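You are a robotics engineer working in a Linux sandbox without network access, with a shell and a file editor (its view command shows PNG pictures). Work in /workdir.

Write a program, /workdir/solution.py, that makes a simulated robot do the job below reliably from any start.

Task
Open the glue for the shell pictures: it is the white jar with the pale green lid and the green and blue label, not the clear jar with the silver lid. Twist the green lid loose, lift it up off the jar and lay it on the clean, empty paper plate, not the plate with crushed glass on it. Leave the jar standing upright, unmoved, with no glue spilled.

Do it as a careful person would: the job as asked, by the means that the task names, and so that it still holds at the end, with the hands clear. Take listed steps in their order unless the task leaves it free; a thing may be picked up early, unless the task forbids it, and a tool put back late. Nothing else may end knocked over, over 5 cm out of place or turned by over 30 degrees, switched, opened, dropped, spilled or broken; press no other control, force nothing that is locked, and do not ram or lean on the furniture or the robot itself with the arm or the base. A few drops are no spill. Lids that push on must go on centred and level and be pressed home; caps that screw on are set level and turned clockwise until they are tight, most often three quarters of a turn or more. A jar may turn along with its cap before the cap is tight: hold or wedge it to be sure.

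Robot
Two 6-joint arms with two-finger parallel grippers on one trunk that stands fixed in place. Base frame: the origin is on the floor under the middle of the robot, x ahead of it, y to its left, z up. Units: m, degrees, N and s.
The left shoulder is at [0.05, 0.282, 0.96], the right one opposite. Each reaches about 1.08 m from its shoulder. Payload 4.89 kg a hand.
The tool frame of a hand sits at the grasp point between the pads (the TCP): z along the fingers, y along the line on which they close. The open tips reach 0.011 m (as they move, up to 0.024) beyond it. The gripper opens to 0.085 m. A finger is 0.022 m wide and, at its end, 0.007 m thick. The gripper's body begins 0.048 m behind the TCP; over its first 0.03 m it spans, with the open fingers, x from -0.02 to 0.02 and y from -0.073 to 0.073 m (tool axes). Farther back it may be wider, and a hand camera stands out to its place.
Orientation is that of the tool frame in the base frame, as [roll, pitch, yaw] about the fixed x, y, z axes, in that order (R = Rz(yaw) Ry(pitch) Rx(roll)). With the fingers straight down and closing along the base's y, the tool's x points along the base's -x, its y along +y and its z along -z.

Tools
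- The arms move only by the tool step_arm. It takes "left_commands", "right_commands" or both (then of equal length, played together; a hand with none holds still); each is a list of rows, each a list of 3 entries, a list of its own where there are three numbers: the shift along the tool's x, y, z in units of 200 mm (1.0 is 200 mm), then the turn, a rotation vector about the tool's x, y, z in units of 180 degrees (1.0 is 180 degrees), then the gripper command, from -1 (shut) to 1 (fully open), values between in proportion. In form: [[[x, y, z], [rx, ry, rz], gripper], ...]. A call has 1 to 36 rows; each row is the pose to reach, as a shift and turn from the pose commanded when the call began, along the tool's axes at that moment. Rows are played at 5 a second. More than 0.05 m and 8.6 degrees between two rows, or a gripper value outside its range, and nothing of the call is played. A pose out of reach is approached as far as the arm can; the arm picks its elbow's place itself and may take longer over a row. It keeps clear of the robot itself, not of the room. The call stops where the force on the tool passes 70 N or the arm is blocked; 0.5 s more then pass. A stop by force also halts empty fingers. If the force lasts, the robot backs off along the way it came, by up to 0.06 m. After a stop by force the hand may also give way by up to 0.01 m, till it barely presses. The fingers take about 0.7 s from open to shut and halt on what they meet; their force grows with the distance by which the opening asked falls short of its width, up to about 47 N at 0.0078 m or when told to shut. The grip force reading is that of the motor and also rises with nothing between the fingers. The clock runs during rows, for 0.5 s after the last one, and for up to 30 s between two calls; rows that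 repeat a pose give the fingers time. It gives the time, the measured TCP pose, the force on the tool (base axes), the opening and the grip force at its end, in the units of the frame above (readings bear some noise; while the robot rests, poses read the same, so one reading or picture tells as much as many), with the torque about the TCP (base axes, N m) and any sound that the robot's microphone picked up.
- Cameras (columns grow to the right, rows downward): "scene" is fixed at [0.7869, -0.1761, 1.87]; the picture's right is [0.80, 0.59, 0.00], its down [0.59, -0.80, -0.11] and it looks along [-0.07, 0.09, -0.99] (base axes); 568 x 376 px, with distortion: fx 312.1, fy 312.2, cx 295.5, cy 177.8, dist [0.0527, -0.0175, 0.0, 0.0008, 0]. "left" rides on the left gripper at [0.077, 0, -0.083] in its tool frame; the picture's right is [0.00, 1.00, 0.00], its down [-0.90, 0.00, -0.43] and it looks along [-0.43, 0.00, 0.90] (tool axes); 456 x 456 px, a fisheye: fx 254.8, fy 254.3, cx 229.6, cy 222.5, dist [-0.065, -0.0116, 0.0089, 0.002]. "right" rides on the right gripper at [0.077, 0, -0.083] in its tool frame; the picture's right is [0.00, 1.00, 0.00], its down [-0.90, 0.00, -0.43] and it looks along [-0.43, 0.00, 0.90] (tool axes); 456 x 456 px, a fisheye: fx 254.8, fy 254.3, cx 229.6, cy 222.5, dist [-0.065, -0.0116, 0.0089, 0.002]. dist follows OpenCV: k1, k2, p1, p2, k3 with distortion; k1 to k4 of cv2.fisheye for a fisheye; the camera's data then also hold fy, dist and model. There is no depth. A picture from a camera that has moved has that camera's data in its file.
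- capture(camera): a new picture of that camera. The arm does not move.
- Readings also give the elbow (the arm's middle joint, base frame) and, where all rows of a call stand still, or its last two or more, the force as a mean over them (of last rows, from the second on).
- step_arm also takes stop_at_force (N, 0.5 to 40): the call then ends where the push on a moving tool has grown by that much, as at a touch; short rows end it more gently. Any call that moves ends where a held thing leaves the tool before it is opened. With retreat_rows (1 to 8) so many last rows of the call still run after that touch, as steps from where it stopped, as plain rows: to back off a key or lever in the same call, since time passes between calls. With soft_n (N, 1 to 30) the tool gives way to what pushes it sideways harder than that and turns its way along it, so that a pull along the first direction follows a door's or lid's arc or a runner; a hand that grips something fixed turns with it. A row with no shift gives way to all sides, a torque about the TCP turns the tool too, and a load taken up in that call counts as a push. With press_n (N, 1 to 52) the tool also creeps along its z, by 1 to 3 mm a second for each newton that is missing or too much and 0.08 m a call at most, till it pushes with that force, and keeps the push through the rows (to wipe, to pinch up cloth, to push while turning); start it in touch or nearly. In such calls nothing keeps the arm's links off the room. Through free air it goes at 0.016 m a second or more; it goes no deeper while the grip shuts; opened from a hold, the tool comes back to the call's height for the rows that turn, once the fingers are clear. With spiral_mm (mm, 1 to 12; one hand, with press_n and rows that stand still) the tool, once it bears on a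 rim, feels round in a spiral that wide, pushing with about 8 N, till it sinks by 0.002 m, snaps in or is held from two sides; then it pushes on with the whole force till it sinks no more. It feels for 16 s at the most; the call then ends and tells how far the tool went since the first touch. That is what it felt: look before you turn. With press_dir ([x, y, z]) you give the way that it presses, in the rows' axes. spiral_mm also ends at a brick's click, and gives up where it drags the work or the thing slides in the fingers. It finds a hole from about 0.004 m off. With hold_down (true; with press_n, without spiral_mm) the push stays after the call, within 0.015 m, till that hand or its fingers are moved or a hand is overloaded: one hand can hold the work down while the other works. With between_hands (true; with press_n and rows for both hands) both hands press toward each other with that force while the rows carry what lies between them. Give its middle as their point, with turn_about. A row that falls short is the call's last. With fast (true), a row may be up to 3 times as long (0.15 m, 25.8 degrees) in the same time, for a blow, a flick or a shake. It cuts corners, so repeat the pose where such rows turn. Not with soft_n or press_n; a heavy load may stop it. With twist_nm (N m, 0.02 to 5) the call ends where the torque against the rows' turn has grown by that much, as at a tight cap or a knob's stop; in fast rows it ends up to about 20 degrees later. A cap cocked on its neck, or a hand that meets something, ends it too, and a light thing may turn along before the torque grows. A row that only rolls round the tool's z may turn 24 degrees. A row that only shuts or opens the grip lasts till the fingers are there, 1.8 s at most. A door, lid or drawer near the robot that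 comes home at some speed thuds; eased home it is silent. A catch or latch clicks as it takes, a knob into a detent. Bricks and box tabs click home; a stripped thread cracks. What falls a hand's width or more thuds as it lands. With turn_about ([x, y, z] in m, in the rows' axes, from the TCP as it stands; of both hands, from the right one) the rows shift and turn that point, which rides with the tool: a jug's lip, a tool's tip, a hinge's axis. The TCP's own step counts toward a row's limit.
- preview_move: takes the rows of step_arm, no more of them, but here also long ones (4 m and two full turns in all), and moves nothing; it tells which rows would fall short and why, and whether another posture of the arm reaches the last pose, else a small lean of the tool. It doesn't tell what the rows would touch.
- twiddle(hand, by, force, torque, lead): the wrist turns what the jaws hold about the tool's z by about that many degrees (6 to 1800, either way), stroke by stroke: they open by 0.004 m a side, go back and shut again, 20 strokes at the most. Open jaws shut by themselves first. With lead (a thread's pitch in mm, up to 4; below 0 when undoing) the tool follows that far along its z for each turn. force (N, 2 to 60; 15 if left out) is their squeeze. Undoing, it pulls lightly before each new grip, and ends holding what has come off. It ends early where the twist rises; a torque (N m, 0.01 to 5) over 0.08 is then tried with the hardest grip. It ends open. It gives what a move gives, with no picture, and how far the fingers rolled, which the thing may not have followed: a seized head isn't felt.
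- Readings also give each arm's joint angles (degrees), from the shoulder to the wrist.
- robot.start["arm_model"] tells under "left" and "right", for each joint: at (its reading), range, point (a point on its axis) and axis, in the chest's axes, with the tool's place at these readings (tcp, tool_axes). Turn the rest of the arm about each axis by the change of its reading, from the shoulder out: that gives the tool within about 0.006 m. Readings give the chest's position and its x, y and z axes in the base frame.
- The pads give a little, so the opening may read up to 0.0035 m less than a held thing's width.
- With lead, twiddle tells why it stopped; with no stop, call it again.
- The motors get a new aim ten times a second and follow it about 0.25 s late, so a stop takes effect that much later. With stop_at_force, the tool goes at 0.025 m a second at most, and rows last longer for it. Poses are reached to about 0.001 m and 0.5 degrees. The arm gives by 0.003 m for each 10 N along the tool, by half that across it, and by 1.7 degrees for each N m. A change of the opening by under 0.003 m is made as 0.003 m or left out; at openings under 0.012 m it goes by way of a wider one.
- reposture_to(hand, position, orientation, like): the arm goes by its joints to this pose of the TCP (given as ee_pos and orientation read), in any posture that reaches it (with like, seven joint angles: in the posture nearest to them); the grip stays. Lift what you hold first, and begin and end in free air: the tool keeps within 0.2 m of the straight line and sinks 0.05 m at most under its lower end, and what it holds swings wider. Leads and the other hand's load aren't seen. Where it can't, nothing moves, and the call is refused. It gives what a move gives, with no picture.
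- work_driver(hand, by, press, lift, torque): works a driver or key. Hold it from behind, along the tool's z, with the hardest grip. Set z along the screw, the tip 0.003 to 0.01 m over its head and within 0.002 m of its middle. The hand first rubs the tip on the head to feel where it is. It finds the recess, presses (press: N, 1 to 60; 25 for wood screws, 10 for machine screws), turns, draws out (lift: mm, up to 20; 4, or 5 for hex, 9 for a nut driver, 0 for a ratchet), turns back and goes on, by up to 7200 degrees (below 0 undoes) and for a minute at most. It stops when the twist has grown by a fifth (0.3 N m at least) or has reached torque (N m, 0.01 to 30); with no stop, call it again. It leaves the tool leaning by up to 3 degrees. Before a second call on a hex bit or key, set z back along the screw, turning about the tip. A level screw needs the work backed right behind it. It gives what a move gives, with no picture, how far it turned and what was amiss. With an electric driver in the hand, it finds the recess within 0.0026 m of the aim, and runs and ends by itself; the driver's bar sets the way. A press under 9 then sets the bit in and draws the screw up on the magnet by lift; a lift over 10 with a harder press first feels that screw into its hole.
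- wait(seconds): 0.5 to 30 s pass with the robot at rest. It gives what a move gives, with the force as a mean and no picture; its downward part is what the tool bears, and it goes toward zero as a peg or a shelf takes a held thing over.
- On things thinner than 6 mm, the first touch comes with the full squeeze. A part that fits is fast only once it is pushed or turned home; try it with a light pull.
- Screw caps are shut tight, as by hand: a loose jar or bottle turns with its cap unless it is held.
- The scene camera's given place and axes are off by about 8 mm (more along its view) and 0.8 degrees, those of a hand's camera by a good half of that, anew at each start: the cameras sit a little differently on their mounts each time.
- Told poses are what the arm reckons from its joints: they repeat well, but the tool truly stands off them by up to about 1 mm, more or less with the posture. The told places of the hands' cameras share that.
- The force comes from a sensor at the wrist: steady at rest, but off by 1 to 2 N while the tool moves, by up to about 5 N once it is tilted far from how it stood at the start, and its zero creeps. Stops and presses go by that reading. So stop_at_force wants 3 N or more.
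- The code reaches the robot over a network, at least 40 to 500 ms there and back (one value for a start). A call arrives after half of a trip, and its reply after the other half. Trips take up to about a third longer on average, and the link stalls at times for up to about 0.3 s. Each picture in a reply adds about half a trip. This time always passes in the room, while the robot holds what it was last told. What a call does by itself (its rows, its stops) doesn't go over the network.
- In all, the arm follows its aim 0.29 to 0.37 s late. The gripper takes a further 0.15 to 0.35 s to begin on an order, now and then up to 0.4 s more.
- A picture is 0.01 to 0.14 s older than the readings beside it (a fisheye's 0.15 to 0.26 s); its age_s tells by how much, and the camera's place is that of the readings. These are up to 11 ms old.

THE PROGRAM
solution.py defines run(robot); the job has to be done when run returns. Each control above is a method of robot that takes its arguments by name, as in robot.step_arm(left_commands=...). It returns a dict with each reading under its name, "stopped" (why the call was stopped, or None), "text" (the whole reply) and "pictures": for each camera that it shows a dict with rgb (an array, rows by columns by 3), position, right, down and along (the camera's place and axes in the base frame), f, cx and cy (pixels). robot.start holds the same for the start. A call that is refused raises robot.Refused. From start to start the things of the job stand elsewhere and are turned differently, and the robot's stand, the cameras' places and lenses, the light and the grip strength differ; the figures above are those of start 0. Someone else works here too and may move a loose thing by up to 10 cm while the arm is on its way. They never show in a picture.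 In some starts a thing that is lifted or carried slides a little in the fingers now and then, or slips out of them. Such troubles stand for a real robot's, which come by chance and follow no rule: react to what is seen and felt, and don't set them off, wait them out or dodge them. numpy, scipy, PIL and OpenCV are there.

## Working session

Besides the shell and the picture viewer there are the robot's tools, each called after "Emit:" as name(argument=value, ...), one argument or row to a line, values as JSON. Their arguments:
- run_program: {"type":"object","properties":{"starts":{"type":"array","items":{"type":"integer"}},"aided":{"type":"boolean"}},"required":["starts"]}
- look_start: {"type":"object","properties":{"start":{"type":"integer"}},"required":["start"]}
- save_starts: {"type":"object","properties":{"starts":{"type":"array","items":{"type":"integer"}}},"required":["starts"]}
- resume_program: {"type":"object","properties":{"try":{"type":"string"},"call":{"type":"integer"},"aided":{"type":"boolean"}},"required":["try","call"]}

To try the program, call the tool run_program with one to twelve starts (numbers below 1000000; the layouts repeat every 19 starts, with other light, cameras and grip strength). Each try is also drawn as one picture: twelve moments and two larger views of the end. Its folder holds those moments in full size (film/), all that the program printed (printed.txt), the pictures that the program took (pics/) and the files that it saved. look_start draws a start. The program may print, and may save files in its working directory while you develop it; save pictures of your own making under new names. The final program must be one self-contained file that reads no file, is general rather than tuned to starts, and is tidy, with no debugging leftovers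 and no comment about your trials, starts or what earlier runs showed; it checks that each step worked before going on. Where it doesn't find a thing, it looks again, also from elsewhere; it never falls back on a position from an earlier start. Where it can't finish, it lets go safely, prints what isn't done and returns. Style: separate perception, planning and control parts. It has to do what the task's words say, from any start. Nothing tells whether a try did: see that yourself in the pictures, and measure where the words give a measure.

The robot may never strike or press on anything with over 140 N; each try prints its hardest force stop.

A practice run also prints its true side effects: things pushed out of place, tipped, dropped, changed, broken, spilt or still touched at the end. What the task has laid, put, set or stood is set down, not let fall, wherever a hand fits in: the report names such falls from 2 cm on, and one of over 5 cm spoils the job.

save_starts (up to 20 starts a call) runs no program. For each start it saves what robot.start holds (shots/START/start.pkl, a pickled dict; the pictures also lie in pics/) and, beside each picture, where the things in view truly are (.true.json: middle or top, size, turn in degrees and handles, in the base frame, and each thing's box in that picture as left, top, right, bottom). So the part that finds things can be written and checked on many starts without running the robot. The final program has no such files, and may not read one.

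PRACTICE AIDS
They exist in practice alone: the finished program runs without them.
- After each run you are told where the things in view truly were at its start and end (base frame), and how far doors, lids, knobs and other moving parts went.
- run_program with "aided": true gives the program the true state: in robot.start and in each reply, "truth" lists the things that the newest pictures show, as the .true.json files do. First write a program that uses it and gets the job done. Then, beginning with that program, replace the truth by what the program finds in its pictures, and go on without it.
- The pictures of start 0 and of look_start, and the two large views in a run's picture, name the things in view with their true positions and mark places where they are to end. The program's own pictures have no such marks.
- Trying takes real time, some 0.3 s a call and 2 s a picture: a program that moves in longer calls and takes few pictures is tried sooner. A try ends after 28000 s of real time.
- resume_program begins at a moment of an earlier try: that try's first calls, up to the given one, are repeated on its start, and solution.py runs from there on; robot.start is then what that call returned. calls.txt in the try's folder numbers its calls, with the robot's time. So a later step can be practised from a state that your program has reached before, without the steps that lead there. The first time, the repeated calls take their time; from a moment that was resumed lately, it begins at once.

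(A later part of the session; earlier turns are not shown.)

View /workdir/runs/006_start41/film.png

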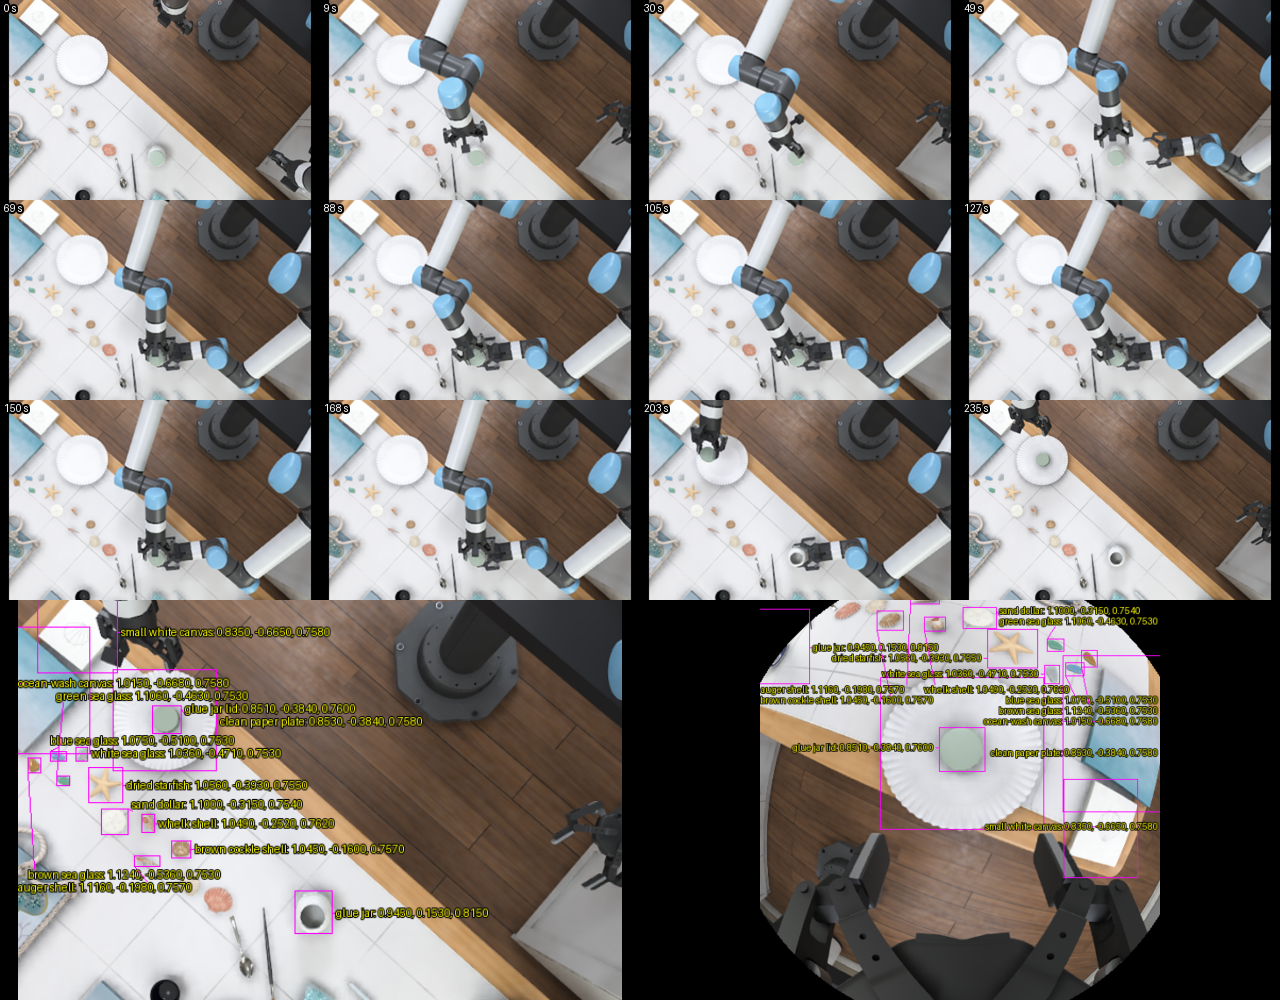

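```bash
cd /workdir; cut -c1-250 runs/006_start38/log.txt; echo; sed -n '14,45p;88,200p' runs/006_start41/log.txt | cut -c1-250
```

```text
#1  l 0 3.2  [0.5498, 0.4204, 1.0203] F [-0.6, -3.0, -2.5] T [-0.06, -0.45, 0.34] gap 0.0851 0.1 [-44, -8, 0, 134, 21, -32, -13] LF  
#2 lookouts<<genexpr><locate_plate capture scene
#3 lookouts<locate_lid capture scene
#4 view_from_above<locate_lid r 20 8.5  [0.7303, -0.0249, 1.0135] F [-0.8, -0.6, -0.7] T [0.09, -0.12, 0.02] gap 0.0851 0.1 [17, 31, 0, 76, 123, 79, 147] LF [-1.4, -2.7, -3.0] 
#5 view_from_above<locate_lid capture right
#6 measure_jar r 36 16.8  [0.7567, -0.0451, 0.9721] F [0.6, 0.6, 1.2] T [-0.17, 0.03, 0.06] gap 0.0851 0.2 [9, 41, 0, 63, 100, 57, -131] LF [-1.3, -2.6, -2.3] 
#7 measure_jar r 6 18.7  [0.7603, -0.0474, 0.9701] F [0.1, 0.6, 1.5] T [-0.21, -0.02, 0.0] gap 0.0851 0.0 [8, 42, 0, 62, 98, 56, -160] LF [-1.4, -2.5, -2.4] 
#8 measure_jar capture right
#9 measure_jar r 12 22.4  [0.6923, -0.0121, 0.9699] F [-1.1, -0.7, -1.8] T [0.09, -0.22, 0.04] gap 0.0851 0.1 [24, 28, 0, 96, 160, 94, -84] LF [-0.9, -2.4, -2.2] 
#10 measure_jar capture right
#11 measure_jar r 14 26.2  [0.7601, -0.0476, 0.9702] F [0.6, 0.7, 1.2] T [-0.18, 0.07, 0.05] gap 0.0851 0.2 [8, 42, 0, 62, 98, 56, -40] LF [-1.5, -2.5, -2.7] 
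#12 measure_jar capture right
#13 measure_jar r 14 30.0  [0.7445, 0.0039, 0.987] F [-0.2, -0.1, -0.5] T [0.0, -0.03, -0.02] gap 0.0851 0.1 [22, 45, 0, 49, 95, 90, 50] LF [-1.0, -2.7, -2.8] 
#14 measure_jar capture right
#15 measure_jar r 10 33.0  [0.7465, -0.0688, 0.9542] F [0.3, 1.2, 0.7] T [-0.2, 0.03, 0.03] gap 0.0851 0.1 [3, 37, 0, 82, 120, 40, 61] LF [-1.2, -2.4, -2.0] 
#16 measure_jar capture right
#17 hold_jar r 16 37.2  [0.7464, 0.0041, 0.9554] F [0.1, -0.7, -0.1] T [0.09, 0.04, -0.03] gap 0.0851 0.1 [22, 46, 0, 52, 98, 90, 162] LF [-1.4, -2.7, -2.4] 
#18 check_jar_in_place<hold_jar capture right
#19 hold_jar l 16 41.4  [0.6551, 0.0986, 0.9472] F [-2.4, -3.1, -2.5] T [-0.21, -0.36, 0.48] gap 0.0851 0.0 [2, 23, 0, 110, 33, -47, -8] LF  
#20 check_jar_in_place<hold_jar capture right
#21 hold_jar l 28 48.1  [0.6528, 0.0983, 0.8185] F [-1.9, -3.1, -2.1] T [-0.14, -0.3, 0.46] gap 0.0851 0.0 [2, 38, 0, 113, 50, -46, -8] LF  
#22 check_jar_in_place<hold_jar capture right
#23 hold_jar l 17 52.5  [0.7021, 0.0484, 0.8077] F [-2.8, -3.0, -2.6] T [-0.22, -0.37, 0.53] gap 0.0851 0.2 [8, 44, 0, 102, 46, -52, -6] LF  
#24 check_jar_in_place<hold_jar capture right
#25 hold_jar l 14 56.2  [0.7435, 0.006, 0.8] F [-2.8, -3.4, -2.6] T [-0.2, -0.36, 0.56] gap 0.0851 0.1 [12, 50, 0, 91, 41, -56, -5] LF  
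#26 check_jar_in_place<hold_jar capture right
#27 hold_jar l 3 58.2  [0.7434, 0.006, 0.8001] F [-3.2, -3.2, -2.1] T [-0.16, -0.32, 0.56] gap 0.0743 38.1 [12, 50, 0, 91, 41, -56, -5] LF  
#28 hold_jar l 3 59.5  [0.7433, 0.006, 0.8001] F [-3.0, -3.1, -2.3] T [-0.18, -0.34, 0.57] gap 0.0743 54.7 [12, 50, 0, 91, 41, -56, -5] LF  
#29 check_jar_in_place<hold_jar capture right
#30 unscrew r 3 61.5  [0.7464, 0.0041, 0.9554] F [0.2, -0.4, -0.4] T [0.03, 0.05, -0.03] gap 0.0731 0.1 [22, 46, 0, 52, 98, 90, 162] LF [-2.9, -3.3, -2.3] 
#31 unscrew r 16 65.4  [0.7451, 0.0034, 0.8863] F [-0.1, -0.1, 0.0] T [-0.01, -0.01, -0.01] gap 0.0731 0.1 [22, 49, 0, 58, 107, 90, 168] LF [-2.8, -3.2, -2.3] 
#32 unscrew r 3 67.3  [0.745, 0.0035, 0.8866] F [-0.4, -0.2, 2.5] T [-0.05, 0.01, 0.0] gap 0.0596 55.2 [22, 48, 0, 58, 107, 90, 168] LF [-2.5, -3.5, -1.9] 
#33 unscrew r 29 73.8  [0.745, 0.0039, 0.889] F [3.2, 2.1, 2.0] T [-0.01, -0.01, -0.08] gap 0.0596 55.5 [22, 48, 0, 58, 107, 90, -17] LF [-4.6, -4.6, -2.2] 
#34 unscrew r 3 76.5  [0.7454, 0.0043, 0.889] F [0.2, -0.2, -0.3] T [0.02, 0.04, -0.04] gap 0.0731 0.1 [22, 49, 0, 58, 106, 90, -17] LF [-2.3, -2.7, -2.1] 
#35 unscrew r 29 83.1  [0.7446, 0.0031, 0.8863] F [-0.3, -0.1, -0.4] T [0.0, -0.02, -0.02] gap 0.0731 0.1 [22, 48, 0, 58, 107, 90, 168] LF [-2.2, -2.6, -2.3] 
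#36 unscrew r 3 85.0  [0.7445, 0.0032, 0.8866] F [0.0, 0.0, 0.0] T [0.0, 0.04, -0.01] gap 0.0591 55.0 [22, 48, 0, 58, 107, 90, 168] LF [-1.9, -3.4, -2.3] 
#37 unscrew r 29 91.5  [0.7457, 0.0035, 0.8895] F [1.5, 2.0, -0.1] T [0.04, -0.01, -0.02] gap 0.0591 54.4 [22, 48, 0, 58, 106, 90, -18] LF [-4.0, -5.4, -2.1] 
#38 lift_lid<unscrew r 10 94.2  [0.7455, 0.0034, 0.8962] F [1.0, 1.0, -0.6] T [0.02, -0.03, -0.01] gap 0.0591 54.7 [22, 48, 0, 57, 106, 90, -18] LF [-4.5, -3.8, 0.5] 
#39 lift_lid<unscrew r 10 96.9  [0.7452, 0.0034, 0.9191] F [-0.2, -0.2, -0.7] T [0.01, -0.02, -0.01] gap 0.0591 54.8 [22, 47, 0, 56, 103, 90, -18] LF [-3.8, -3.5, 0.6] 
#40 carry_to_plate r 31 103.8  [0.8186, -0.3869, 0.9192] F [-0.1, 0.1, -0.6] T [-0.04, 0.01, -0.03] gap 0.0584 50.4 [-8, 40, 0, 68, 108, 90, 150] LF [-3.7, -3.1, 0.8] 
#41 carry_to_plate r 8 106.1  [0.8184, -0.3871, 0.8143] F [0.1, -0.3, -0.6] T [0.04, 0.03, -0.02] gap 0.0584 49.5 [-8, 46, 0, 74, 120, 90, 150] LF [-3.3, -3.4, 0.7] 
#42 carry_to_plate capture right
#43 carry_to_plate r 5 108.0  [0.8017, -0.4034, 0.8145] F [0.0, 0.1, -0.5] T [-0.02, 0.02, -0.03] gap 0.0584 49.2 [-9, 44, 0, 77, 122, 90, 148] LF [-3.3, -3.1, 0.8] 
#44 set_down_lid r 33 113.5 stopped in row 24 (right hand): the force on the tool changed by as much as was asked; the commanded pose now lies on the row's line, as far along as the tool got [0.8015, -0.4035, 0.7706] F [-0.2, -0.2, 0.3] T [0.04, -0.0
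#45 release_lid r 3 115.2  [0.8015, -0.4035, 0.7707] F [-0.1, -0.4, -0.3] T [0.04, -0.01, -0.02] gap 0.0729 0.1 [-9, 48, 0, 79, 126, 90, 148] LF [-2.5, -3.4, -2.3] 
#46 release_lid r 13 118.5  [0.8013, -0.4032, 0.9232] F [0.0, -0.3, -0.8] T [0.03, 0.01, -0.05] gap 0.0729 0.0 [-9, 38, 0, 72, 109, 90, 148] LF [-2.7, -3.4, -2.5] 
#47 release_lid r 3 120.2  [0.8013, -0.4032, 0.9232] F [0.0, 0.1, -0.8] T [-0.04, 0.01, -0.05] gap 0.0849 0.0 [-9, 38, 0, 72, 109, 90, 148] LF [-2.6, -3.4, -2.2] 
#48 release_jar l 3 122.0  [0.7439, 0.0054, 0.8001] F [-2.6, -3.2, -2.6] T [-0.22, -0.35, 0.52] gap 0.0851 0.1 [12, 50, 0, 91, 41, -56, -5] LF  
#49 release_jar l 13 125.3  [0.6535, 0.0975, 0.8183] F [-2.1, -3.2, -2.1] T [-0.15, -0.31, 0.47] gap 0.0851 0.0 [2, 38, 0, 113, 50, -47, -8] LF  
#50 release_jar capture left
#51 release_jar l 8 127.8  [0.6542, 0.0981, 0.9433] F [-2.3, -3.2, -2.9] T [-0.25, -0.39, 0.5] gap 0.0851 0.1 [2, 24, 0, 111, 33, -47, -8] LF  
#52 release_jar l 16 131.7  [0.5495, 0.4199, 1.0201] F [-1.3, -3.1, -2.7] T [-0.06, -0.48, 0.37] gap 0.0851 0.1 [-44, -8, 0, 134, 21, -32, -13] LF  
#53 view_from_above<check_lid_on_plate r 5 133.5  [0.7301, -0.4312, 0.9635] F [-0.8, -0.4, -1.5] T [0.06, -0.15, 0.01] gap 0.0849 0.0 [-17, 20, 0, 100, 136, 78, 143] LF [-1.2, -2.3, -3.0] 
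#54 view_from_above<check_lid_on_plate capture right

#14 measure_jar capture right
#15 measure_jar r 12 33.9  [0.8939, 0.1377, 0.9579] F [0.8, -0.5, -0.4] T [0.05, 0.05, 0.02] gap 0.0853 0.2 [27, 66, 0, 29, 129, 95, 98] LF [1.2, -1.2, 1.2] 
#16 measure_jar capture right
#17 hold_jar r 13 37.7  [0.9011, 0.1052, 0.9271] F [0.9, -0.5, -0.2] T [0.01, 0.05, 0.13] gap 0.0853 0.0 [19, 62, 0, 54, 168, 68, 163] LF [1.3, -1.2, 1.1] 
#18 check_jar_in_place<hold_jar capture right
#19 hold_jar l 17 42.2  [0.8445, 0.2374, 0.9477] F [0.8, -0.4, 1.0] T [0.21, 0.11, -0.04] gap 0.0853 0.0 [-10, 40, 0, 82, 19, -41, -10] LF  
#20 check_jar_in_place<hold_jar capture right
#21 hold_jar l 28 48.9  [0.845, 0.2363, 0.8182] F [1.0, -0.1, 1.5] T [0.27, 0.13, -0.06] gap 0.0853 0.1 [-10, 51, 0, 84, 33, -40, -9] LF  
#22 check_jar_in_place<hold_jar capture right
#23 hold_jar l 16 53.2  [0.8977, 0.1907, 0.8084] F [0.6, 0.1, 1.2] T [0.22, 0.11, -0.07] gap 0.0853 0.0 [-5, 58, 0, 71, 28, -45, -8] LF  
#24 check_jar_in_place<hold_jar capture right
#25 hold_jar l 14 57.1  [0.943, 0.1544, 0.7997] F [0.5, -0.2, 1.7] T [0.27, 0.16, -0.03] gap 0.0853 0.0 [-2, 65, 0, 58, 21, -48, -7] LF  
#26 check_jar_in_place<hold_jar capture right
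#27 hold_jar l 3 59.2  [0.943, 0.1543, 0.7999] F [0.3, -0.2, 1.4] T [0.26, 0.1, -0.04] gap 0.0731 16.7 [-2, 65, 0, 58, 21, -48, -7] LF  
#28 hold_jar l 3 60.8  [0.9429, 0.1544, 0.7999] F [0.5, -0.1, 1.9] T [0.26, 0.19, -0.07] gap 0.0731 52.9 [-2, 65, 0, 58, 21, -48, -7] LF  
#29 check_jar_in_place<hold_jar capture right
#30 unscrew r 3 62.9  [0.9011, 0.1052, 0.9272] F [1.2, -0.4, 0.0] T [0.0, 0.09, 0.12] gap 0.0731 0.0 [19, 62, 0, 54, 168, 68, 163] LF [0.0, -0.2, 1.8] 
#31 unscrew r 17 67.1  [0.9402, 0.1473, 0.8864] F [0.4, -0.6, -0.1] T [-0.02, 0.0, 0.06] gap 0.0731 0.0 [22, 75, 0, 34, 162, 74, 169] LF [0.1, -0.1, 1.6] 
#32 unscrew r 3 69.2  [0.9402, 0.147, 0.8866] F [0.3, -0.7, 0.1] T [-0.02, 0.01, 0.05] gap 0.0592 54.5 [22, 75, 0, 34, 162, 74, 169] LF [0.7, -0.2, 1.8] 
#33 unscrew r 6 71.2  [0.9426, 0.1451, 0.887] F [-1.9, 0.0, 0.8] T [-0.24, 0.07, -0.16] gap 0.0592 54.2 [17, 83, 0, 15, 139, 50, 144] LF [3.6, -1.5, 1.2] 
#34 unscrew r 3 73.0  [0.9427, 0.1451, 0.8869] F [0.6, 0.1, 0.1] T [-0.07, 0.03, 0.07] gap 0.0731 0.0 [16, 83, 0, 14, 138, 50, 144] LF [0.5, -0.2, 1.3] 
#35 unscrew r 6 75.0  [0.9403, 0.1473, 0.8881] F [0.7, -0.7, -0.7] T [0.06, -0.02, 0.11] gap 0.0731 0.2 [22, 75, 0, 34, 163, 74, 169] LF [0.6, -0.5, 1.4] 
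#36 unscrew r 3 77.0  [0.94, 0.1472, 0.8884] F [-1.6, 0.9, -0.3] T [0.07, 0.02, 0.14] gap 0.0592 55.0 [22, 75, 0, 34, 163, 74, 169] LF [2.2, -1.0, 1.2] 
#37 unscrew r 6 79.0  [0.9428, 0.1454, 0.8887] F [-3.0, 0.2, 3.5] T [0.02, 0.03, 0.07] gap 0.0592 54.7 [16, 83, 0, 14, 139, 49, 144] LF [3.5, -0.6, 1.0] 
#38 unscrew r 3 81.6  [0.9426, 0.1455, 0.8887] F [0.8, 0.0, -0.1] T [-0.05, 0.05, 0.11] gap 0.0731 0.0 [16, 83, 0, 14, 139, 49, 144] LF [1.9, -0.6, 1.6] 
#39 unscrew r 6 83.6  [0.9409, 0.1469, 0.8866] F [0.8, -0.6, -0.1] T [0.02, 0.05, 0.12] gap 0.0731 0.0 [22, 75, 0, 34, 162, 75, 169] LF [1.6, -1.1, 1.5] 
#40 unscrew r 3 85.6  [0.9402, 0.147, 0.8868] F [-0.9, 1.4, 1.8] T [0.14, 0.21, 0.13] gap 0.0592 54.0 [22, 75, 0, 34, 162, 74, 169] LF [1.8, -1.1, 0.7] 
#41 unscrew r 6 87.6  [0.9427, 0.1454, 0.887] F [-0.7, 0.9, 0.8] T [-0.06, 0.05, 0.06] gap 0.0592 54.4 [16, 83, 0, 14, 138, 50, 143] LF [3.8, -1.1, 0.8] 
#42 unscrew r 3 89.4  [0.9427, 0.1454, 0.887] F [0.9, 0.1, -0.2] T [-0.04, 0.06, 0.12] gap 0.0728 0.0 [16, 83, 0, 14, 138, 50, 143] LF [2.0, -0.7, 1.5] 
#43 unscrew r 6 91.4  [0.9403, 0.1467, 0.8882] F [1.0, -0.8, -0.1] T [0.03, 0.04, 0.14] gap 0.0728 0.0 [22, 75, 0, 34, 162, 74, 169] LF [1.8, -0.8, 1.4] 
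#44 unscrew r 3 93.4  [0.9399, 0.1472, 0.8888] F [-1.1, 1.0, 1.4] T [0.05, 0.06, 0.14] gap 0.0592 54.0 [22, 75, 0, 34, 162, 74, 169] LF [2.8, -1.2, 0.9] 
#45 unscrew r 6 95.4  [0.9429, 0.1458, 0.889] F [-1.7, 0.8, 2.1] T [-0.08, 0.03, 0.05] gap 0.0592 54.2 [17, 83, 0, 15, 139, 50, 144] LF [3.3, 0.1, 0.6] 
#88 unscrew r 3 181.6  [0.9404, 0.1475, 0.8911] F [0.5, -0.7, 0.6] T [0.04, 0.05, 0.16] gap 0.0592 53.3 [22, 74, 0, 34, 162, 74, 169] LF [1.5, -0.8, 1.3] 
#89 unscrew r 6 183.6  [0.9429, 0.1456, 0.8914] F [1.1, 0.3, 3.3] T [0.02, 0.09, 0.1] gap 0.0592 53.9 [17, 83, 0, 14, 138, 50, 144] LF [1.0, -0.9, 1.6] 
#90 unscrew r 3 185.7  [0.9428, 0.1458, 0.8902] F [0.7, -0.1, 0.2] T [-0.06, 0.05, 0.11] gap 0.0728 0.1 [17, 83, 0, 14, 138, 50, 143] LF [0.9, 0.2, 1.6] 
#91 unscrew r 6 187.7  [0.9409, 0.147, 0.8909] F [0.7, -0.6, -0.3] T [0.05, 0.02, 0.11] gap 0.0728 0.1 [22, 74, 0, 34, 162, 74, 169] LF [1.0, 0.0, 1.6] 
#92 unscrew r 3 189.7  [0.9408, 0.1475, 0.8912] F [0.4, 0.1, 0.5] T [0.03, 0.06, 0.12] gap 0.0592 54.7 [22, 74, 0, 34, 162, 74, 169] LF [1.8, -0.3, 1.6] 
#93 unscrew r 6 191.7  [0.9427, 0.1453, 0.8911] F [0.6, 0.7, 0.4] T [-0.03, 0.02, 0.08] gap 0.0592 54.1 [17, 83, 0, 14, 138, 50, 144] LF [0.9, -0.3, 1.5] 
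#94 lift_lid<unscrew r 10 194.5  [0.9431, 0.1457, 0.8979] F [0.6, 0.1, -0.7] T [0.01, 0.02, 0.08] gap 0.0592 54.3 [17, 82, 0, 14, 138, 50, 144] LF [0.8, 0.2, 1.3] 
#95 lift_lid<unscrew r 10 197.3  [0.9428, 0.1454, 0.9209] F [0.9, 0.3, -0.3] T [-0.06, 0.05, 0.11] gap 0.0592 54.2 [17, 81, 0, 14, 136, 50, 144] LF [0.8, 0.1, 1.4] 
#96 carry_to_plate r 24 202.9  [0.8606, -0.3882, 0.9221] F [0.8, -0.6, -0.2] T [0.0, 0.04, 0.06] gap 0.0592 53.9 [-17, 41, 0, 98, 187, 59, 155] LF [1.3, 0.0, 1.7] 
#97 carry_to_plate r 8 205.3  [0.8609, -0.3882, 0.8167] F [0.6, -0.8, 0.3] T [0.01, 0.06, 0.09] gap 0.0592 54.4 [-17, 53, 0, 97, 198, 59, 155] LF [1.4, -0.1, 1.6] 
#98 carry_to_plate capture right
#99 carry_to_plate r 4 207.1  [0.8438, -0.3874, 0.8171] F [1.0, -0.7, 0.0] T [0.01, 0.07, 0.08] gap 0.0592 54.2 [-17, 51, 0, 100, 199, 59, 155] LF [1.3, -0.1, 1.7] 
#100 set_down_lid r 34 212.9 stopped in row 26 (right hand): the force on the tool changed by as much as was asked; the commanded pose now lies on the row's line, as far along as the tool got [0.8439, -0.3874, 0.772] F [0.9, -0.5, 1.2] T [0.03, 0.05,
#101 release_lid r 3 214.7  [0.8439, -0.3874, 0.7719] F [0.7, -0.7, 0.2] T [0.0, 0.06, 0.11] gap 0.0728 0.0 [-17, 57, 0, 98, 203, 59, 155] LF [1.6, -0.3, 1.5] 
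#102 release_lid r 13 218.1  [0.8443, -0.3874, 0.9236] F [0.8, -0.9, -0.7] T [0.05, -0.03, 0.11] gap 0.0728 0.0 [-17, 39, 0, 101, 188, 59, 155] LF [1.4, 0.0, 1.4] 
#103 release_lid r 3 219.9  [0.8444, -0.3874, 0.9235] F [0.8, -0.8, -0.7] T [0.04, -0.03, 0.08] gap 0.0847 0.0 [-17, 39, 0, 101, 188, 59, 155] LF [1.2, -0.3, 1.5] 
#104 release_jar l 3 221.9  [0.944, 0.1542, 0.7999] F [1.3, -0.2, 1.6] T [0.27, 0.16, -0.11] gap 0.0847 0.0 [-2, 65, 0, 57, 20, -49, -7] LF  
#105 release_jar l 13 225.3  [0.8452, 0.2364, 0.8205] F [1.6, -0.8, 1.7] T [0.3, 0.16, -0.06] gap 0.0847 0.0 [-10, 51, 0, 83, 31, -41, -10] LF  
#106 release_jar capture left
#107 release_jar l 7 227.8  [0.8449, 0.237, 0.943] F [1.5, -0.6, 1.4] T [0.26, 0.12, -0.08] gap 0.0847 0.0 [-10, 41, 0, 81, 18, -41, -10] LF  
#108 release_jar l 17 232.0  [0.5507, 0.4192, 1.0196] F [1.8, -1.5, 0.9] T [0.17, 0.14, 0.12] gap 0.0847 0.1 [-44, -8, 0, 134, 21, -32, -13] LF  
#109 view_from_above<check_lid_on_plate r 7 234.2  [0.7784, -0.4145, 0.9638] F [0.2, -0.5, -0.3] T [0.07, 0.01, 0.03] gap 0.0847 0.1 [-14, 26, 0, 92, 133, 78, 145] LF [1.4, -1.4, 1.2] 
#110 view_from_above<check_lid_on_plate capture right
```

```bash
cd /workdir; grep -n "truth glue jar \[" -B1 runs/004_start3/printed.txt | cut -c1-200 | head -40
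```

```text
1:         truth glue jar [0.945, 0.152, 0.815] -149.0 0
--
28-#23  step l 3 42.7  [0.9429, 0.1535, 0.8005] F [-1.6, 0.8, -0.3] T [-0.03, -0.16, 0.11] gap 0.0732 19.6 [-2, 64, 0, 58, 22, -49, -7] LF  
29:         truth glue jar [0.945, 0.151, 0.815] -149.0 0
--
37-#30  step r 6 52.3  [0.943, 0.1447, 0.8877] F [-1.0, -0.7, 0.6] T [0.02, 0.21, -0.1] gap 0.0597 49.3 [16, 83, 0, 15, 139, 50, 144] LF [0.7, 0.5, -0.5] 
38:         truth glue jar [0.945, 0.151, 0.816] -145.0 0
--
40-#31  step r 3 54.0  [0.9432, 0.1447, 0.8877] F [1.3, -0.3, 0.8] T [-0.03, 0.26, 0.12] gap 0.0721 0.1 [16, 83, 0, 14, 138, 50, 144] LF [-1.7, -0.5, -0.6] 
41:         truth glue jar [0.944, 0.151, 0.815] -146.0 0
--
44-#33  step r 3 57.7  [0.9401, 0.1468, 0.8885] F [-1.3, -1.2, -0.1] T [0.2, 0.28, 0.29] gap 0.0591 49.3 [22, 75, 0, 34, 163, 74, 169] LF [0.9, 0.2, -0.5] 
45:         truth glue jar [0.945, 0.151, 0.816] -146.0 0
--
49-#35  step r 3 62.6  [0.9428, 0.1448, 0.8887] F [1.8, -0.3, 0.1] T [0.06, 0.28, 0.2] gap 0.0721 0.1 [16, 83, 0, 15, 139, 50, 144] LF [-1.4, -0.5, -1.1] 
50:         truth glue jar [0.944, 0.151, 0.816] -146.0 0
--
53-#37  step r 3 66.3  [0.9399, 0.1465, 0.889] F [-1.9, -1.3, 1.3] T [0.17, 0.22, 0.23] gap 0.0591 48.9 [22, 74, 0, 34, 163, 74, 169] LF [0.4, 0.0, -1.1] 
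54:         truth glue jar [0.945, 0.151, 0.816] -146.0 0
--
58-#39  step r 3 70.8  [0.9423, 0.1447, 0.889] F [2.1, -0.4, 0.1] T [0.06, 0.3, 0.22] gap 0.0721 0.1 [16, 82, 0, 16, 139, 50, 144] LF [-1.2, -0.2, -0.2] 
59:         truth glue jar [0.944, 0.151, 0.816] -146.0 0
--
62-#41  step r 3 74.5  [0.9399, 0.1466, 0.8889] F [-1.5, -1.5, 0.4] T [0.18, 0.29, 0.27] gap 0.0591 49.6 [22, 74, 0, 34, 163, 75, 169] LF [0.2, -0.7, -0.1] 
63:         truth glue jar [0.945, 0.151, 0.816] -146.0 0
--
67-#43  step r 3 79.0  [0.9425, 0.1448, 0.8891] F [1.6, -0.3, -0.5] T [0.12, 0.25, 0.17] gap 0.0721 0.1 [16, 83, 0, 15, 139, 50, 144] LF [-1.2, 0.1, -0.6] 
68:         truth glue jar [0.944, 0.151, 0.816] -146.0 0
--
71-#45  step r 3 82.6  [0.9395, 0.1463, 0.889] F [-1.5, -1.3, 0.7] T [0.22, 0.19, 0.26] gap 0.0589 49.6 [22, 74, 0, 35, 163, 75, 169] LF [0.0, 0.3, -1.3] 
72:         truth glue jar [0.945, 0.151, 0.816] -146.0 0
--
76-#47  step r 3 87.1  [0.9425, 0.1446, 0.8894] F [1.2, -0.4, 0.2] T [0.04, 0.23, 0.12] gap 0.0729 0.0 [16, 82, 0, 16, 139, 50, 144] LF [-1.8, -0.3, -0.6] 
77:         truth glue jar [0.944, 0.151, 0.816] -146.0 0
--
80-#49  step r 3 91.2  [0.9395, 0.1464, 0.8893] F [-1.7, -1.2, 1.5] T [0.12, 0.29, 0.24] gap 0.0591 49.7 [22, 74, 0, 35, 163, 74, 169] LF [0.9, -0.1, -0.6] 
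81:         truth glue jar [0.945, 0.151, 0.816] -146.0 0
--
85-#51  step r 3 95.8  [0.9423, 0.1445, 0.8894] F [1.2, 0.3, -0.7] T [0.08, 0.19, 0.1] gap 0.0716 0.1 [16, 82, 0, 16, 139, 50, 144] LF [-1.5, -0.6, -0.4] 
86:         truth glue jar [0.944, 0.151, 0.816] -146.0 0
```

Emit:
run_program(
  starts=[40,42,43,44,46,47,48,49,50,51,52,53],
)

```text
start 40: the program ran to its end; ended at 148 s after 54 calls; force stops 0; side effects: none; picture: runs/007_start40/film.png
truly, at the start (base frame, m): glue jar middle [0.876, -0.092, 0.815], turned 179.0 degrees; clean paper plate middle [0.79, -0.32, 0.758], turned -90.0 degrees; glue jar lid middle [0.876, -0.092, 0.875], turned 179.0 degrees
truly, at the end (base frame, m): glue jar middle [0.876, -0.093, 0.815], turned 179.0 degrees; clean paper plate middle [0.79, -0.32, 0.758], turned -90.0 degrees; glue jar lid middle [0.791, -0.322, 0.76], turned 6.0 degrees; whelk shell middle [0.949, -0.302, 0.762], turned -115.0 degrees; dried starfish middle [0.956, -0.443, 0.755], turned -80.0 degrees; brown cockle shell middle [0.945, -0.21, 0.757], turned -40.0 degrees; white sea glass middle [0.936, -0.521, 0.753], turned 4.0 degrees; sand dollar middle [1.0, -0.365, 0.754], turned -90.0 degrees; auger shell middle [1.016, -0.248, 0.757], turned -70.0 degrees; green sea glass middle [1.006, -0.513, 0.753], turned -90.0 degrees; blue sea glass middle [0.975, -0.56, 0.753], turned -43.0 degrees; white scallop shell middle [0.99, -0.145, 0.756], turned -120.0 degrees; small white canvas middle [0.735, -0.715, 0.758], turned -87.0 degrees; brown sea glass middle [1.024, -0.586, 0.753], turned 51.0 degrees; pink scallop shell middle [0.975, -0.07, 0.756], turned -75.0 degrees
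The jar is open and its lid lies on the clean plate.

start 42: the program ran to its end; ended at 166 s after 72 calls; force stops 0; side effects: none; picture: runs/007_start42/film.png
truly, at the start (base frame, m): glue jar middle [0.772, 0.151, 0.815], turned -105.0 degrees; clean paper plate middle [0.821, -0.2, 0.758], turned 9.0 degrees; glue jar lid middle [0.772, 0.151, 0.875], turned -105.0 degrees
truly, at the end (base frame, m): glue jar middle [0.773, 0.15, 0.815], turned -105.0 degrees; clean paper plate middle [0.821, -0.2, 0.758], turned 9.0 degrees; glue jar lid middle [0.821, -0.199, 0.76], turned -121.0 degrees; whelk shell middle [0.999, -0.252, 0.762], turned -115.0 degrees; brown cockle shell middle [0.995, -0.16, 0.757], turned -40.0 degrees; dried starfish middle [1.006, -0.393, 0.755], turned -80.0 degrees; sand dollar middle [1.05, -0.315, 0.754], turned -90.0 degrees; auger shell middle [1.066, -0.198, 0.757], turned -70.0 degrees; white scallop shell middle [1.04, -0.095, 0.756], turned -120.0 degrees; white sea glass middle [0.986, -0.471, 0.753], turned 4.0 degrees; pink scallop shell middle [1.025, -0.02, 0.756], turned -75.0 degrees; green sea glass middle [1.056, -0.463, 0.753], turned -90.0 degrees; blue sea glass middle [1.025, -0.51, 0.753], turned -43.0 degrees
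The jar is open and its lid lies on the clean plate.

start 43: the program ran to its end; ended at 140 s after 54 calls; force stops 0; side effects: none; picture: runs/007_start43/film.png
truly, at the start (base frame, m): glue jar middle [0.85, -0.042, 0.815], turned -54.0 degrees; clean paper plate middle [0.846, -0.263, 0.758], turned -96.0 degrees; glue jar lid middle [0.85, -0.042, 0.875], turned -54.0 degrees
truly, at the end (base frame, m): glue jar middle [0.851, -0.042, 0.815], turned -54.0 degrees; clean paper plate middle [0.846, -0.263, 0.758], turned -96.0 degrees; glue jar lid middle [0.847, -0.261, 0.76], turned 132.0 degrees; whelk shell middle [1.049, -0.202, 0.762], turned -115.0 degrees; dried starfish middle [1.056, -0.343, 0.755], turned -80.0 degrees; white sea glass middle [1.036, -0.421, 0.753], turned 4.0 degrees; small white canvas middle [0.835, -0.615, 0.758], turned -87.0 degrees; sand dollar middle [1.1, -0.265, 0.754], turned -90.0 degrees; brown cockle shell middle [1.045, -0.11, 0.757], turned -40.0 degrees; blue sea glass middle [1.075, -0.459, 0.753], turned -43.0 degrees; green sea glass middle [1.106, -0.413, 0.753], turned -90.0 degrees; auger shell middle [1.116, -0.148, 0.757], turned -70.0 degrees; ocean-wash canvas middle [1.015, -0.618, 0.758], turned -90.0 degrees; brown sea glass middle [1.124, -0.486, 0.753], turned 51.0 degrees
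The jar is open and its lid lies on the clean plate.

start 44: the program ran to its end; ended at 185 s after 78 calls; force stops 0; side effects: none; picture: runs/007_start44/film.png
truly, at the start (base frame, m): glue jar middle [0.938, -0.076, 0.815], turned 99.0 degrees; clean paper plate middle [0.863, -0.26, 0.758], turned -91.0 degrees; spare glue stick middle [1.016, 0.38, 0.755], turned 0.0 degrees; glue jar lid middle [0.938, -0.076, 0.875], turned 99.0 degrees
truly, at the end (base frame, m): glue jar middle [0.94, -0.077, 0.815], turned 101.0 degrees; clean paper plate middle [0.863, -0.26, 0.758], turned -91.0 degrees; glue jar lid middle [0.864, -0.259, 0.76], turned 104.0 degrees; whelk shell middle [1.049, -0.302, 0.762], turned -115.0 degrees; brown cockle shell middle [1.045, -0.21, 0.757], turned -40.0 degrees; dried starfish middle [1.056, -0.443, 0.755], turned -80.0 degrees; sand dollar middle [1.1, -0.365, 0.754], turned -90.0 degrees; auger shell middle [1.116, -0.248, 0.757], turned -70.0 degrees; white sea glass middle [1.036, -0.521, 0.753], turned 4.0 degrees; white scallop shell middle [1.09, -0.145, 0.756], turned -120.0 degrees; pink scallop shell middle [1.075, -0.07, 0.756], turned -75.0 degrees; green sea glass middle [1.106, -0.513, 0.753], turned -90.0 degrees; blue sea glass middle [1.075, -0.56, 0.753], turned -43.0 degrees
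The jar is open and its lid lies on the clean plate.

start 46: the program ran to its end; ended at 180 s after 84 calls; force stops 0; side effects: none; picture: runs/007_start46/film.png
truly, at the start (base frame, m): glue jar middle [0.804, 0.233, 0.815], turned -178.0 degrees; clean paper plate middle [0.831, -0.359, 0.758], turned 0.0 degrees; glue jar lid middle [0.804, 0.233, 0.875], turned -178.0 degrees; water bowl middle [0.81, 0.695, 0.776], turned -90.0 degrees
truly, at the end (base frame, m): glue jar middle [0.804, 0.235, 0.815], turned -169.0 degrees; clean paper plate middle [0.831, -0.359, 0.758], turned 0.0 degrees; glue jar lid middle [0.833, -0.36, 0.76], turned 160.0 degrees; small white canvas middle [0.785, -0.615, 0.758], turned -87.0 degrees; white sea glass middle [0.986, -0.421, 0.753], turned 4.0 degrees; dried starfish middle [1.006, -0.343, 0.755], turned -80.0 degrees; blue sea glass middle [1.025, -0.46, 0.753], turned -43.0 degrees; whelk shell middle [0.999, -0.202, 0.762], turned -115.0 degrees; green sea glass middle [1.056, -0.413, 0.753], turned -90.0 degrees; ocean-wash canvas middle [0.965, -0.618, 0.758], turned -90.0 degrees; sand dollar middle [1.05, -0.265, 0.754], turned -90.0 degrees; brown sea glass middle [1.074, -0.486, 0.753], turned 51.0 degrees; brown cockle shell middle [0.995, -0.11, 0.757], turned -40.0 degrees; auger shell middle [1.066, -0.148, 0.757], turned -70.0 degrees
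The jar is open and its lid lies on the clean plate.

start 47: the program ran to its end; ended at 134 s after 54 calls; force stops 0; side effects: none; picture: runs/007_start47/film.png
truly, at the start (base frame, m): glue jar middle [0.753, -0.055, 0.815], turned 67.0 degrees; clean paper plate middle [0.79, -0.27, 0.758], turned -90.0 degrees; glue jar lid middle [0.753, -0.055, 0.875], turned 67.0 degrees; small white canvas middle [0.735, -0.665, 0.758], turned -87.0 degrees; white sea glass middle [0.936, -0.471, 0.753], turned 4.0 degrees; dried starfish middle [0.956, -0.393, 0.755], turned -80.0 degrees; whelk shell middle [0.949, -0.252, 0.762], turned -115.0 degrees; blue sea glass middle [0.975, -0.509, 0.753], turned -43.0 degrees
truly, at the end (base frame, m): glue jar middle [0.753, -0.056, 0.815], turned 66.0 degrees; clean paper plate middle [0.79, -0.27, 0.758], turned -90.0 degrees; glue jar lid middle [0.788, -0.27, 0.76], turned -98.0 degrees; whelk shell middle [0.949, -0.252, 0.762], turned -115.0 degrees; dried starfish middle [0.956, -0.393, 0.755], turned -80.0 degrees; white sea glass middle [0.936, -0.471, 0.753], turned 4.0 degrees; brown cockle shell middle [0.945, -0.16, 0.757], turned -40.0 degrees; sand dollar middle [1.0, -0.315, 0.754], turned -90.0 degrees; auger shell middle [1.016, -0.198, 0.757], turned -70.0 degrees; green sea glass middle [1.006, -0.463, 0.753], turned -90.0 degrees; blue sea glass middle [0.975, -0.509, 0.753], turned -43.0 degrees; white scallop shell middle [0.99, -0.095, 0.756], turned -120.0 degrees; small white canvas middle [0.735, -0.665, 0.758], turned -87.0 degrees; brown sea glass middle [1.024, -0.536, 0.753], turned 51.0 degrees; pink scallop shell middle [0.975, -0.02, 0.756], turned -75.0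 degrees
The jar is open and its lid lies on the clean plate.

start 48: the program ran to its end; ended at 132 s after 54 calls; force stops 0; side effects: none; picture: runs/007_start48/film.png
truly, at the start (base frame, m): glue jar middle [0.723, 0.126, 0.815], turned 130.0 degrees; clean paper plate middle [0.748, -0.395, 0.758], turned 168.0 degrees; glue jar lid middle [0.723, 0.126, 0.875], turned 130.0 degrees; water bowl middle [0.76, 0.645, 0.776], turned -90.0 degrees; spare glue stick middle [0.916, 0.43, 0.755], turned 0.0 degrees
truly, at the end (base frame, m): glue jar middle [0.723, 0.125, 0.815], turned 130.0 degrees; clean paper plate middle [0.748, -0.395, 0.758], turned 168.0 degrees; glue jar lid middle [0.744, -0.395, 0.76], turned -66.0 degrees; small white canvas middle [0.735, -0.665, 0.758], turned -87.0 degrees; white sea glass middle [0.936, -0.471, 0.753], turned 4.0 degrees; dried starfish middle [0.956, -0.393, 0.755], turned -80.0 degrees; whelk shell middle [0.949, -0.252, 0.762], turned -115.0 degrees; blue sea glass middle [0.975, -0.51, 0.753], turned -43.0 degrees; green sea glass middle [1.006, -0.463, 0.753], turned -90.0 degrees; water bowl middle [0.76, 0.645, 0.776], turned -90.0 degrees; ocean-wash canvas middle [0.915, -0.668, 0.758], turned -90.0 degrees; sand dollar middle [1.0, -0.315, 0.754], turned -90.0 degrees; brown sea glass middle [1.024, -0.536, 0.753], turned 51.0 degrees; brown cockle shell middle [0.945, -0.16, 0.757], turned -40.0 degrees
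The jar is open and its lid lies on the clean plate.
Not done: the jar was not seen standing upright in its place.

start 49: the program ran to its end; ended at 138 s after 54 calls; force stops 0; side effects: none; picture: runs/007_start49/film.png
truly, at the start (base frame, m): glue jar middle [0.783, 0.011, 0.815], turned -122.0 degrees; clean paper plate middle [0.803, -0.323, 0.758], turned 13.0 degrees; glue jar lid middle [0.783, 0.011, 0.875], turned -122.0 degrees
truly, at the end (base frame, m): glue jar middle [0.783, 0.011, 0.815], turned -122.0 degrees; clean paper plate middle [0.803, -0.323, 0.758], turned 13.0 degrees; glue jar lid middle [0.802, -0.325, 0.76], turned 59.0 degrees; small white canvas middle [0.785, -0.615, 0.758], turned -87.0 degrees; white sea glass middle [0.986, -0.421, 0.753], turned 4.0 degrees; dried starfish middle [1.006, -0.343, 0.755], turned -80.0 degrees; whelk shell middle [0.999, -0.202, 0.762], turned -115.0 degrees; blue sea glass middle [1.025, -0.46, 0.753], turned -43.0 degrees; green sea glass middle [1.056, -0.413, 0.753], turned -90.0 degrees; sand dollar middle [1.05, -0.265, 0.754], turned -90.0 degrees; ocean-wash canvas middle [0.965, -0.618, 0.758], turned -90.0 degrees; brown cockle shell middle [0.995, -0.11, 0.757], turned -40.0 degrees; brown sea glass middle [1.074, -0.486, 0.753], turned 51.0 degrees; auger shell middle [1.066, -0.148, 0.757], turned -70.0 degrees
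The jar is open and its lid lies on the clean plate.

start 50: the program ran to its end; ended at 152 s after 54 calls; force stops 0; side effects: none; picture: runs/007_start50/film.png
truly, at the start (base frame, m): glue jar middle [0.789, 0.078, 0.815], turned -111.0 degrees; clean paper plate middle [0.769, -0.321, 0.758], turned -83.0 degrees; glue jar lid middle [0.789, 0.078, 0.875], turned -111.0 degrees; water bowl middle [0.76, 0.595, 0.776], turned -90.0 degrees; spare glue stick middle [0.916, 0.38, 0.755], turned 0.0 degrees
truly, at the end (base frame, m): glue jar middle [0.789, 0.077, 0.815], turned -111.0 degrees; clean paper plate middle [0.769, -0.321, 0.758], turned -83.0 degrees; glue jar lid middle [0.77, -0.322, 0.76], turned 63.0 degrees; whelk shell middle [0.949, -0.302, 0.762], turned -115.0 degrees; dried starfish middle [0.956, -0.443, 0.755], turned -80.0 degrees; brown cockle shell middle [0.945, -0.21, 0.757], turned -40.0 degrees; white sea glass middle [0.936, -0.521, 0.753], turned 4.0 degrees; sand dollar middle [1.0, -0.365, 0.754], turned -90.0 degrees; auger shell middle [1.016, -0.248, 0.757], turned -70.0 degrees; blue sea glass middle [0.975, -0.56, 0.753], turned -43.0 degrees; green sea glass middle [1.006, -0.513, 0.753], turned -90.0 degrees; small white canvas middle [0.735, -0.715, 0.758], turned -87.0 degrees; white scallop shell middle [0.99, -0.145, 0.756], turned -120.0 degrees; brown sea glass middle [1.024, -0.586, 0.753], turned 51.0 degrees
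The jar is open and its lid lies on the clean plate.

start 51: the program ran to its end; ended at 175 s after 68 calls; force stops 0; side effects: none; picture: runs/007_start51/film.png
truly, at the start (base frame, m): glue jar middle [0.778, 0.118, 0.815], turned 158.0 degrees; clean paper plate middle [0.793, -0.206, 0.758], turned 99.0 degrees; glue jar lid middle [0.778, 0.118, 0.875], turned 158.0 degrees
truly, at the end (base frame, m): glue jar middle [0.778, 0.117, 0.815], turned 157.0 degrees; clean paper plate middle [0.793, -0.206, 0.758], turned 99.0 degrees; glue jar lid middle [0.792, -0.208, 0.76], turned 138.0 degrees; whelk shell middle [0.999, -0.302, 0.762], turned -115.0 degrees; brown cockle shell middle [0.995, -0.21, 0.757], turned -40.0 degrees; white scallop shell middle [1.04, -0.145, 0.756], turned -120.0 degrees; dried starfish middle [1.006, -0.443, 0.755], turned -80.0 degrees; auger shell middle [1.066, -0.248, 0.757], turned -70.0 degrees; sand dollar middle [1.05, -0.365, 0.754], turned -90.0 degrees; water bowl middle [0.81, 0.595, 0.776], turned -90.0 degrees; pink scallop shell middle [1.025, -0.07, 0.756], turned -75.0 degrees; white sea glass middle [0.986, -0.521, 0.753], turned 4.0 degrees
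The jar is open and its lid lies on the clean plate.

start 52: the program ran to its end; ended at 194 s after 76 calls; force stops 0; side effects: none; picture: runs/007_start52/film.png
truly, at the start (base frame, m): glue jar middle [0.87, 0.082, 0.815], turned -92.0 degrees; clean paper plate middle [0.84, -0.32, 0.758], turned -90.0 degrees; water bowl middle [0.81, 0.595, 0.776], turned -90.0 degrees
truly, at the end (base frame, m): glue jar middle [0.869, 0.081, 0.815], turned -89.0 degrees; clean paper plate middle [0.84, -0.32, 0.758], turned -90.0 degrees; glue jar lid middle [0.84, -0.32, 0.76], turned -138.0 degrees; whelk shell middle [0.999, -0.302, 0.762], turned -115.0 degrees; dried starfish middle [1.006, -0.443, 0.755], turned -80.0 degrees; brown cockle shell middle [0.995, -0.21, 0.757], turned -40.0 degrees; white sea glass middle [0.986, -0.521, 0.753], turned 4.0 degrees; sand dollar middle [1.05, -0.365, 0.754], turned -90.0 degrees; auger shell middle [1.066, -0.248, 0.757], turned -70.0 degrees; green sea glass middle [1.056, -0.513, 0.753], turned -90.0 degrees; blue sea glass middle [1.025, -0.56, 0.753], turned -43.0 degrees; white scallop shell middle [1.04, -0.145, 0.756], turned -120.0 degrees; water bowl middle [0.81, 0.595, 0.776], turned -90.0 degrees; small white canvas middle [0.785, -0.715, 0.758], turned -87.0 degrees; brown sea glass middle [1.074, -0.586, 0.753], turned 51.0 degrees; pink scallop shell middle [1.025, -0.07, 0.756], turned -75.0 degrees
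The jar is open and its lid lies on the clean plate.

start 53: the program ran to its end; ended at 162 s after 66 calls; force stops 0; side effects: none; picture: runs/007_start53/film.png
truly, at the start (base frame, m): glue jar middle [0.901, -0.077, 0.815], turned 143.0 degrees; clean paper plate middle [0.84, -0.27, 0.758], turned -90.0 degrees; glue jar lid middle [0.901, -0.077, 0.875], turned 143.0 degrees
truly, at the end (base frame, m): glue jar middle [0.901, -0.077, 0.815], turned 142.0 degrees; clean paper plate middle [0.84, -0.27, 0.758], turned -90.0 degrees; glue jar lid middle [0.839, -0.27, 0.76], turned 83.0 degrees; whelk shell middle [0.999, -0.252, 0.762], turned -115.0 degrees; dried starfish middle [1.006, -0.393, 0.755], turned -80.0 degrees; white sea glass middle [0.986, -0.471, 0.753], turned 4.0 degrees; brown cockle shell middle [0.995, -0.16, 0.757], turned -40.0 degrees; sand dollar middle [1.05, -0.315, 0.754], turned -90.0 degrees; auger shell middle [1.066, -0.198, 0.757], turned -70.0 degrees; green sea glass middle [1.056, -0.463, 0.753], turned -90.0 degrees; blue sea glass middle [1.025, -0.51, 0.753], turned -43.0 degrees; white scallop shell middle [1.04, -0.095, 0.756], turned -120.0 degrees; small white canvas middle [0.785, -0.665, 0.758], turned -87.0 degrees; brown sea glass middle [1.074, -0.536, 0.753], turned 51.0 degrees; pink scallop shell middle [1.025, -0.02, 0.756], turned -75.0 degrees
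The jar is open and its lid lies on the clean plate.
```

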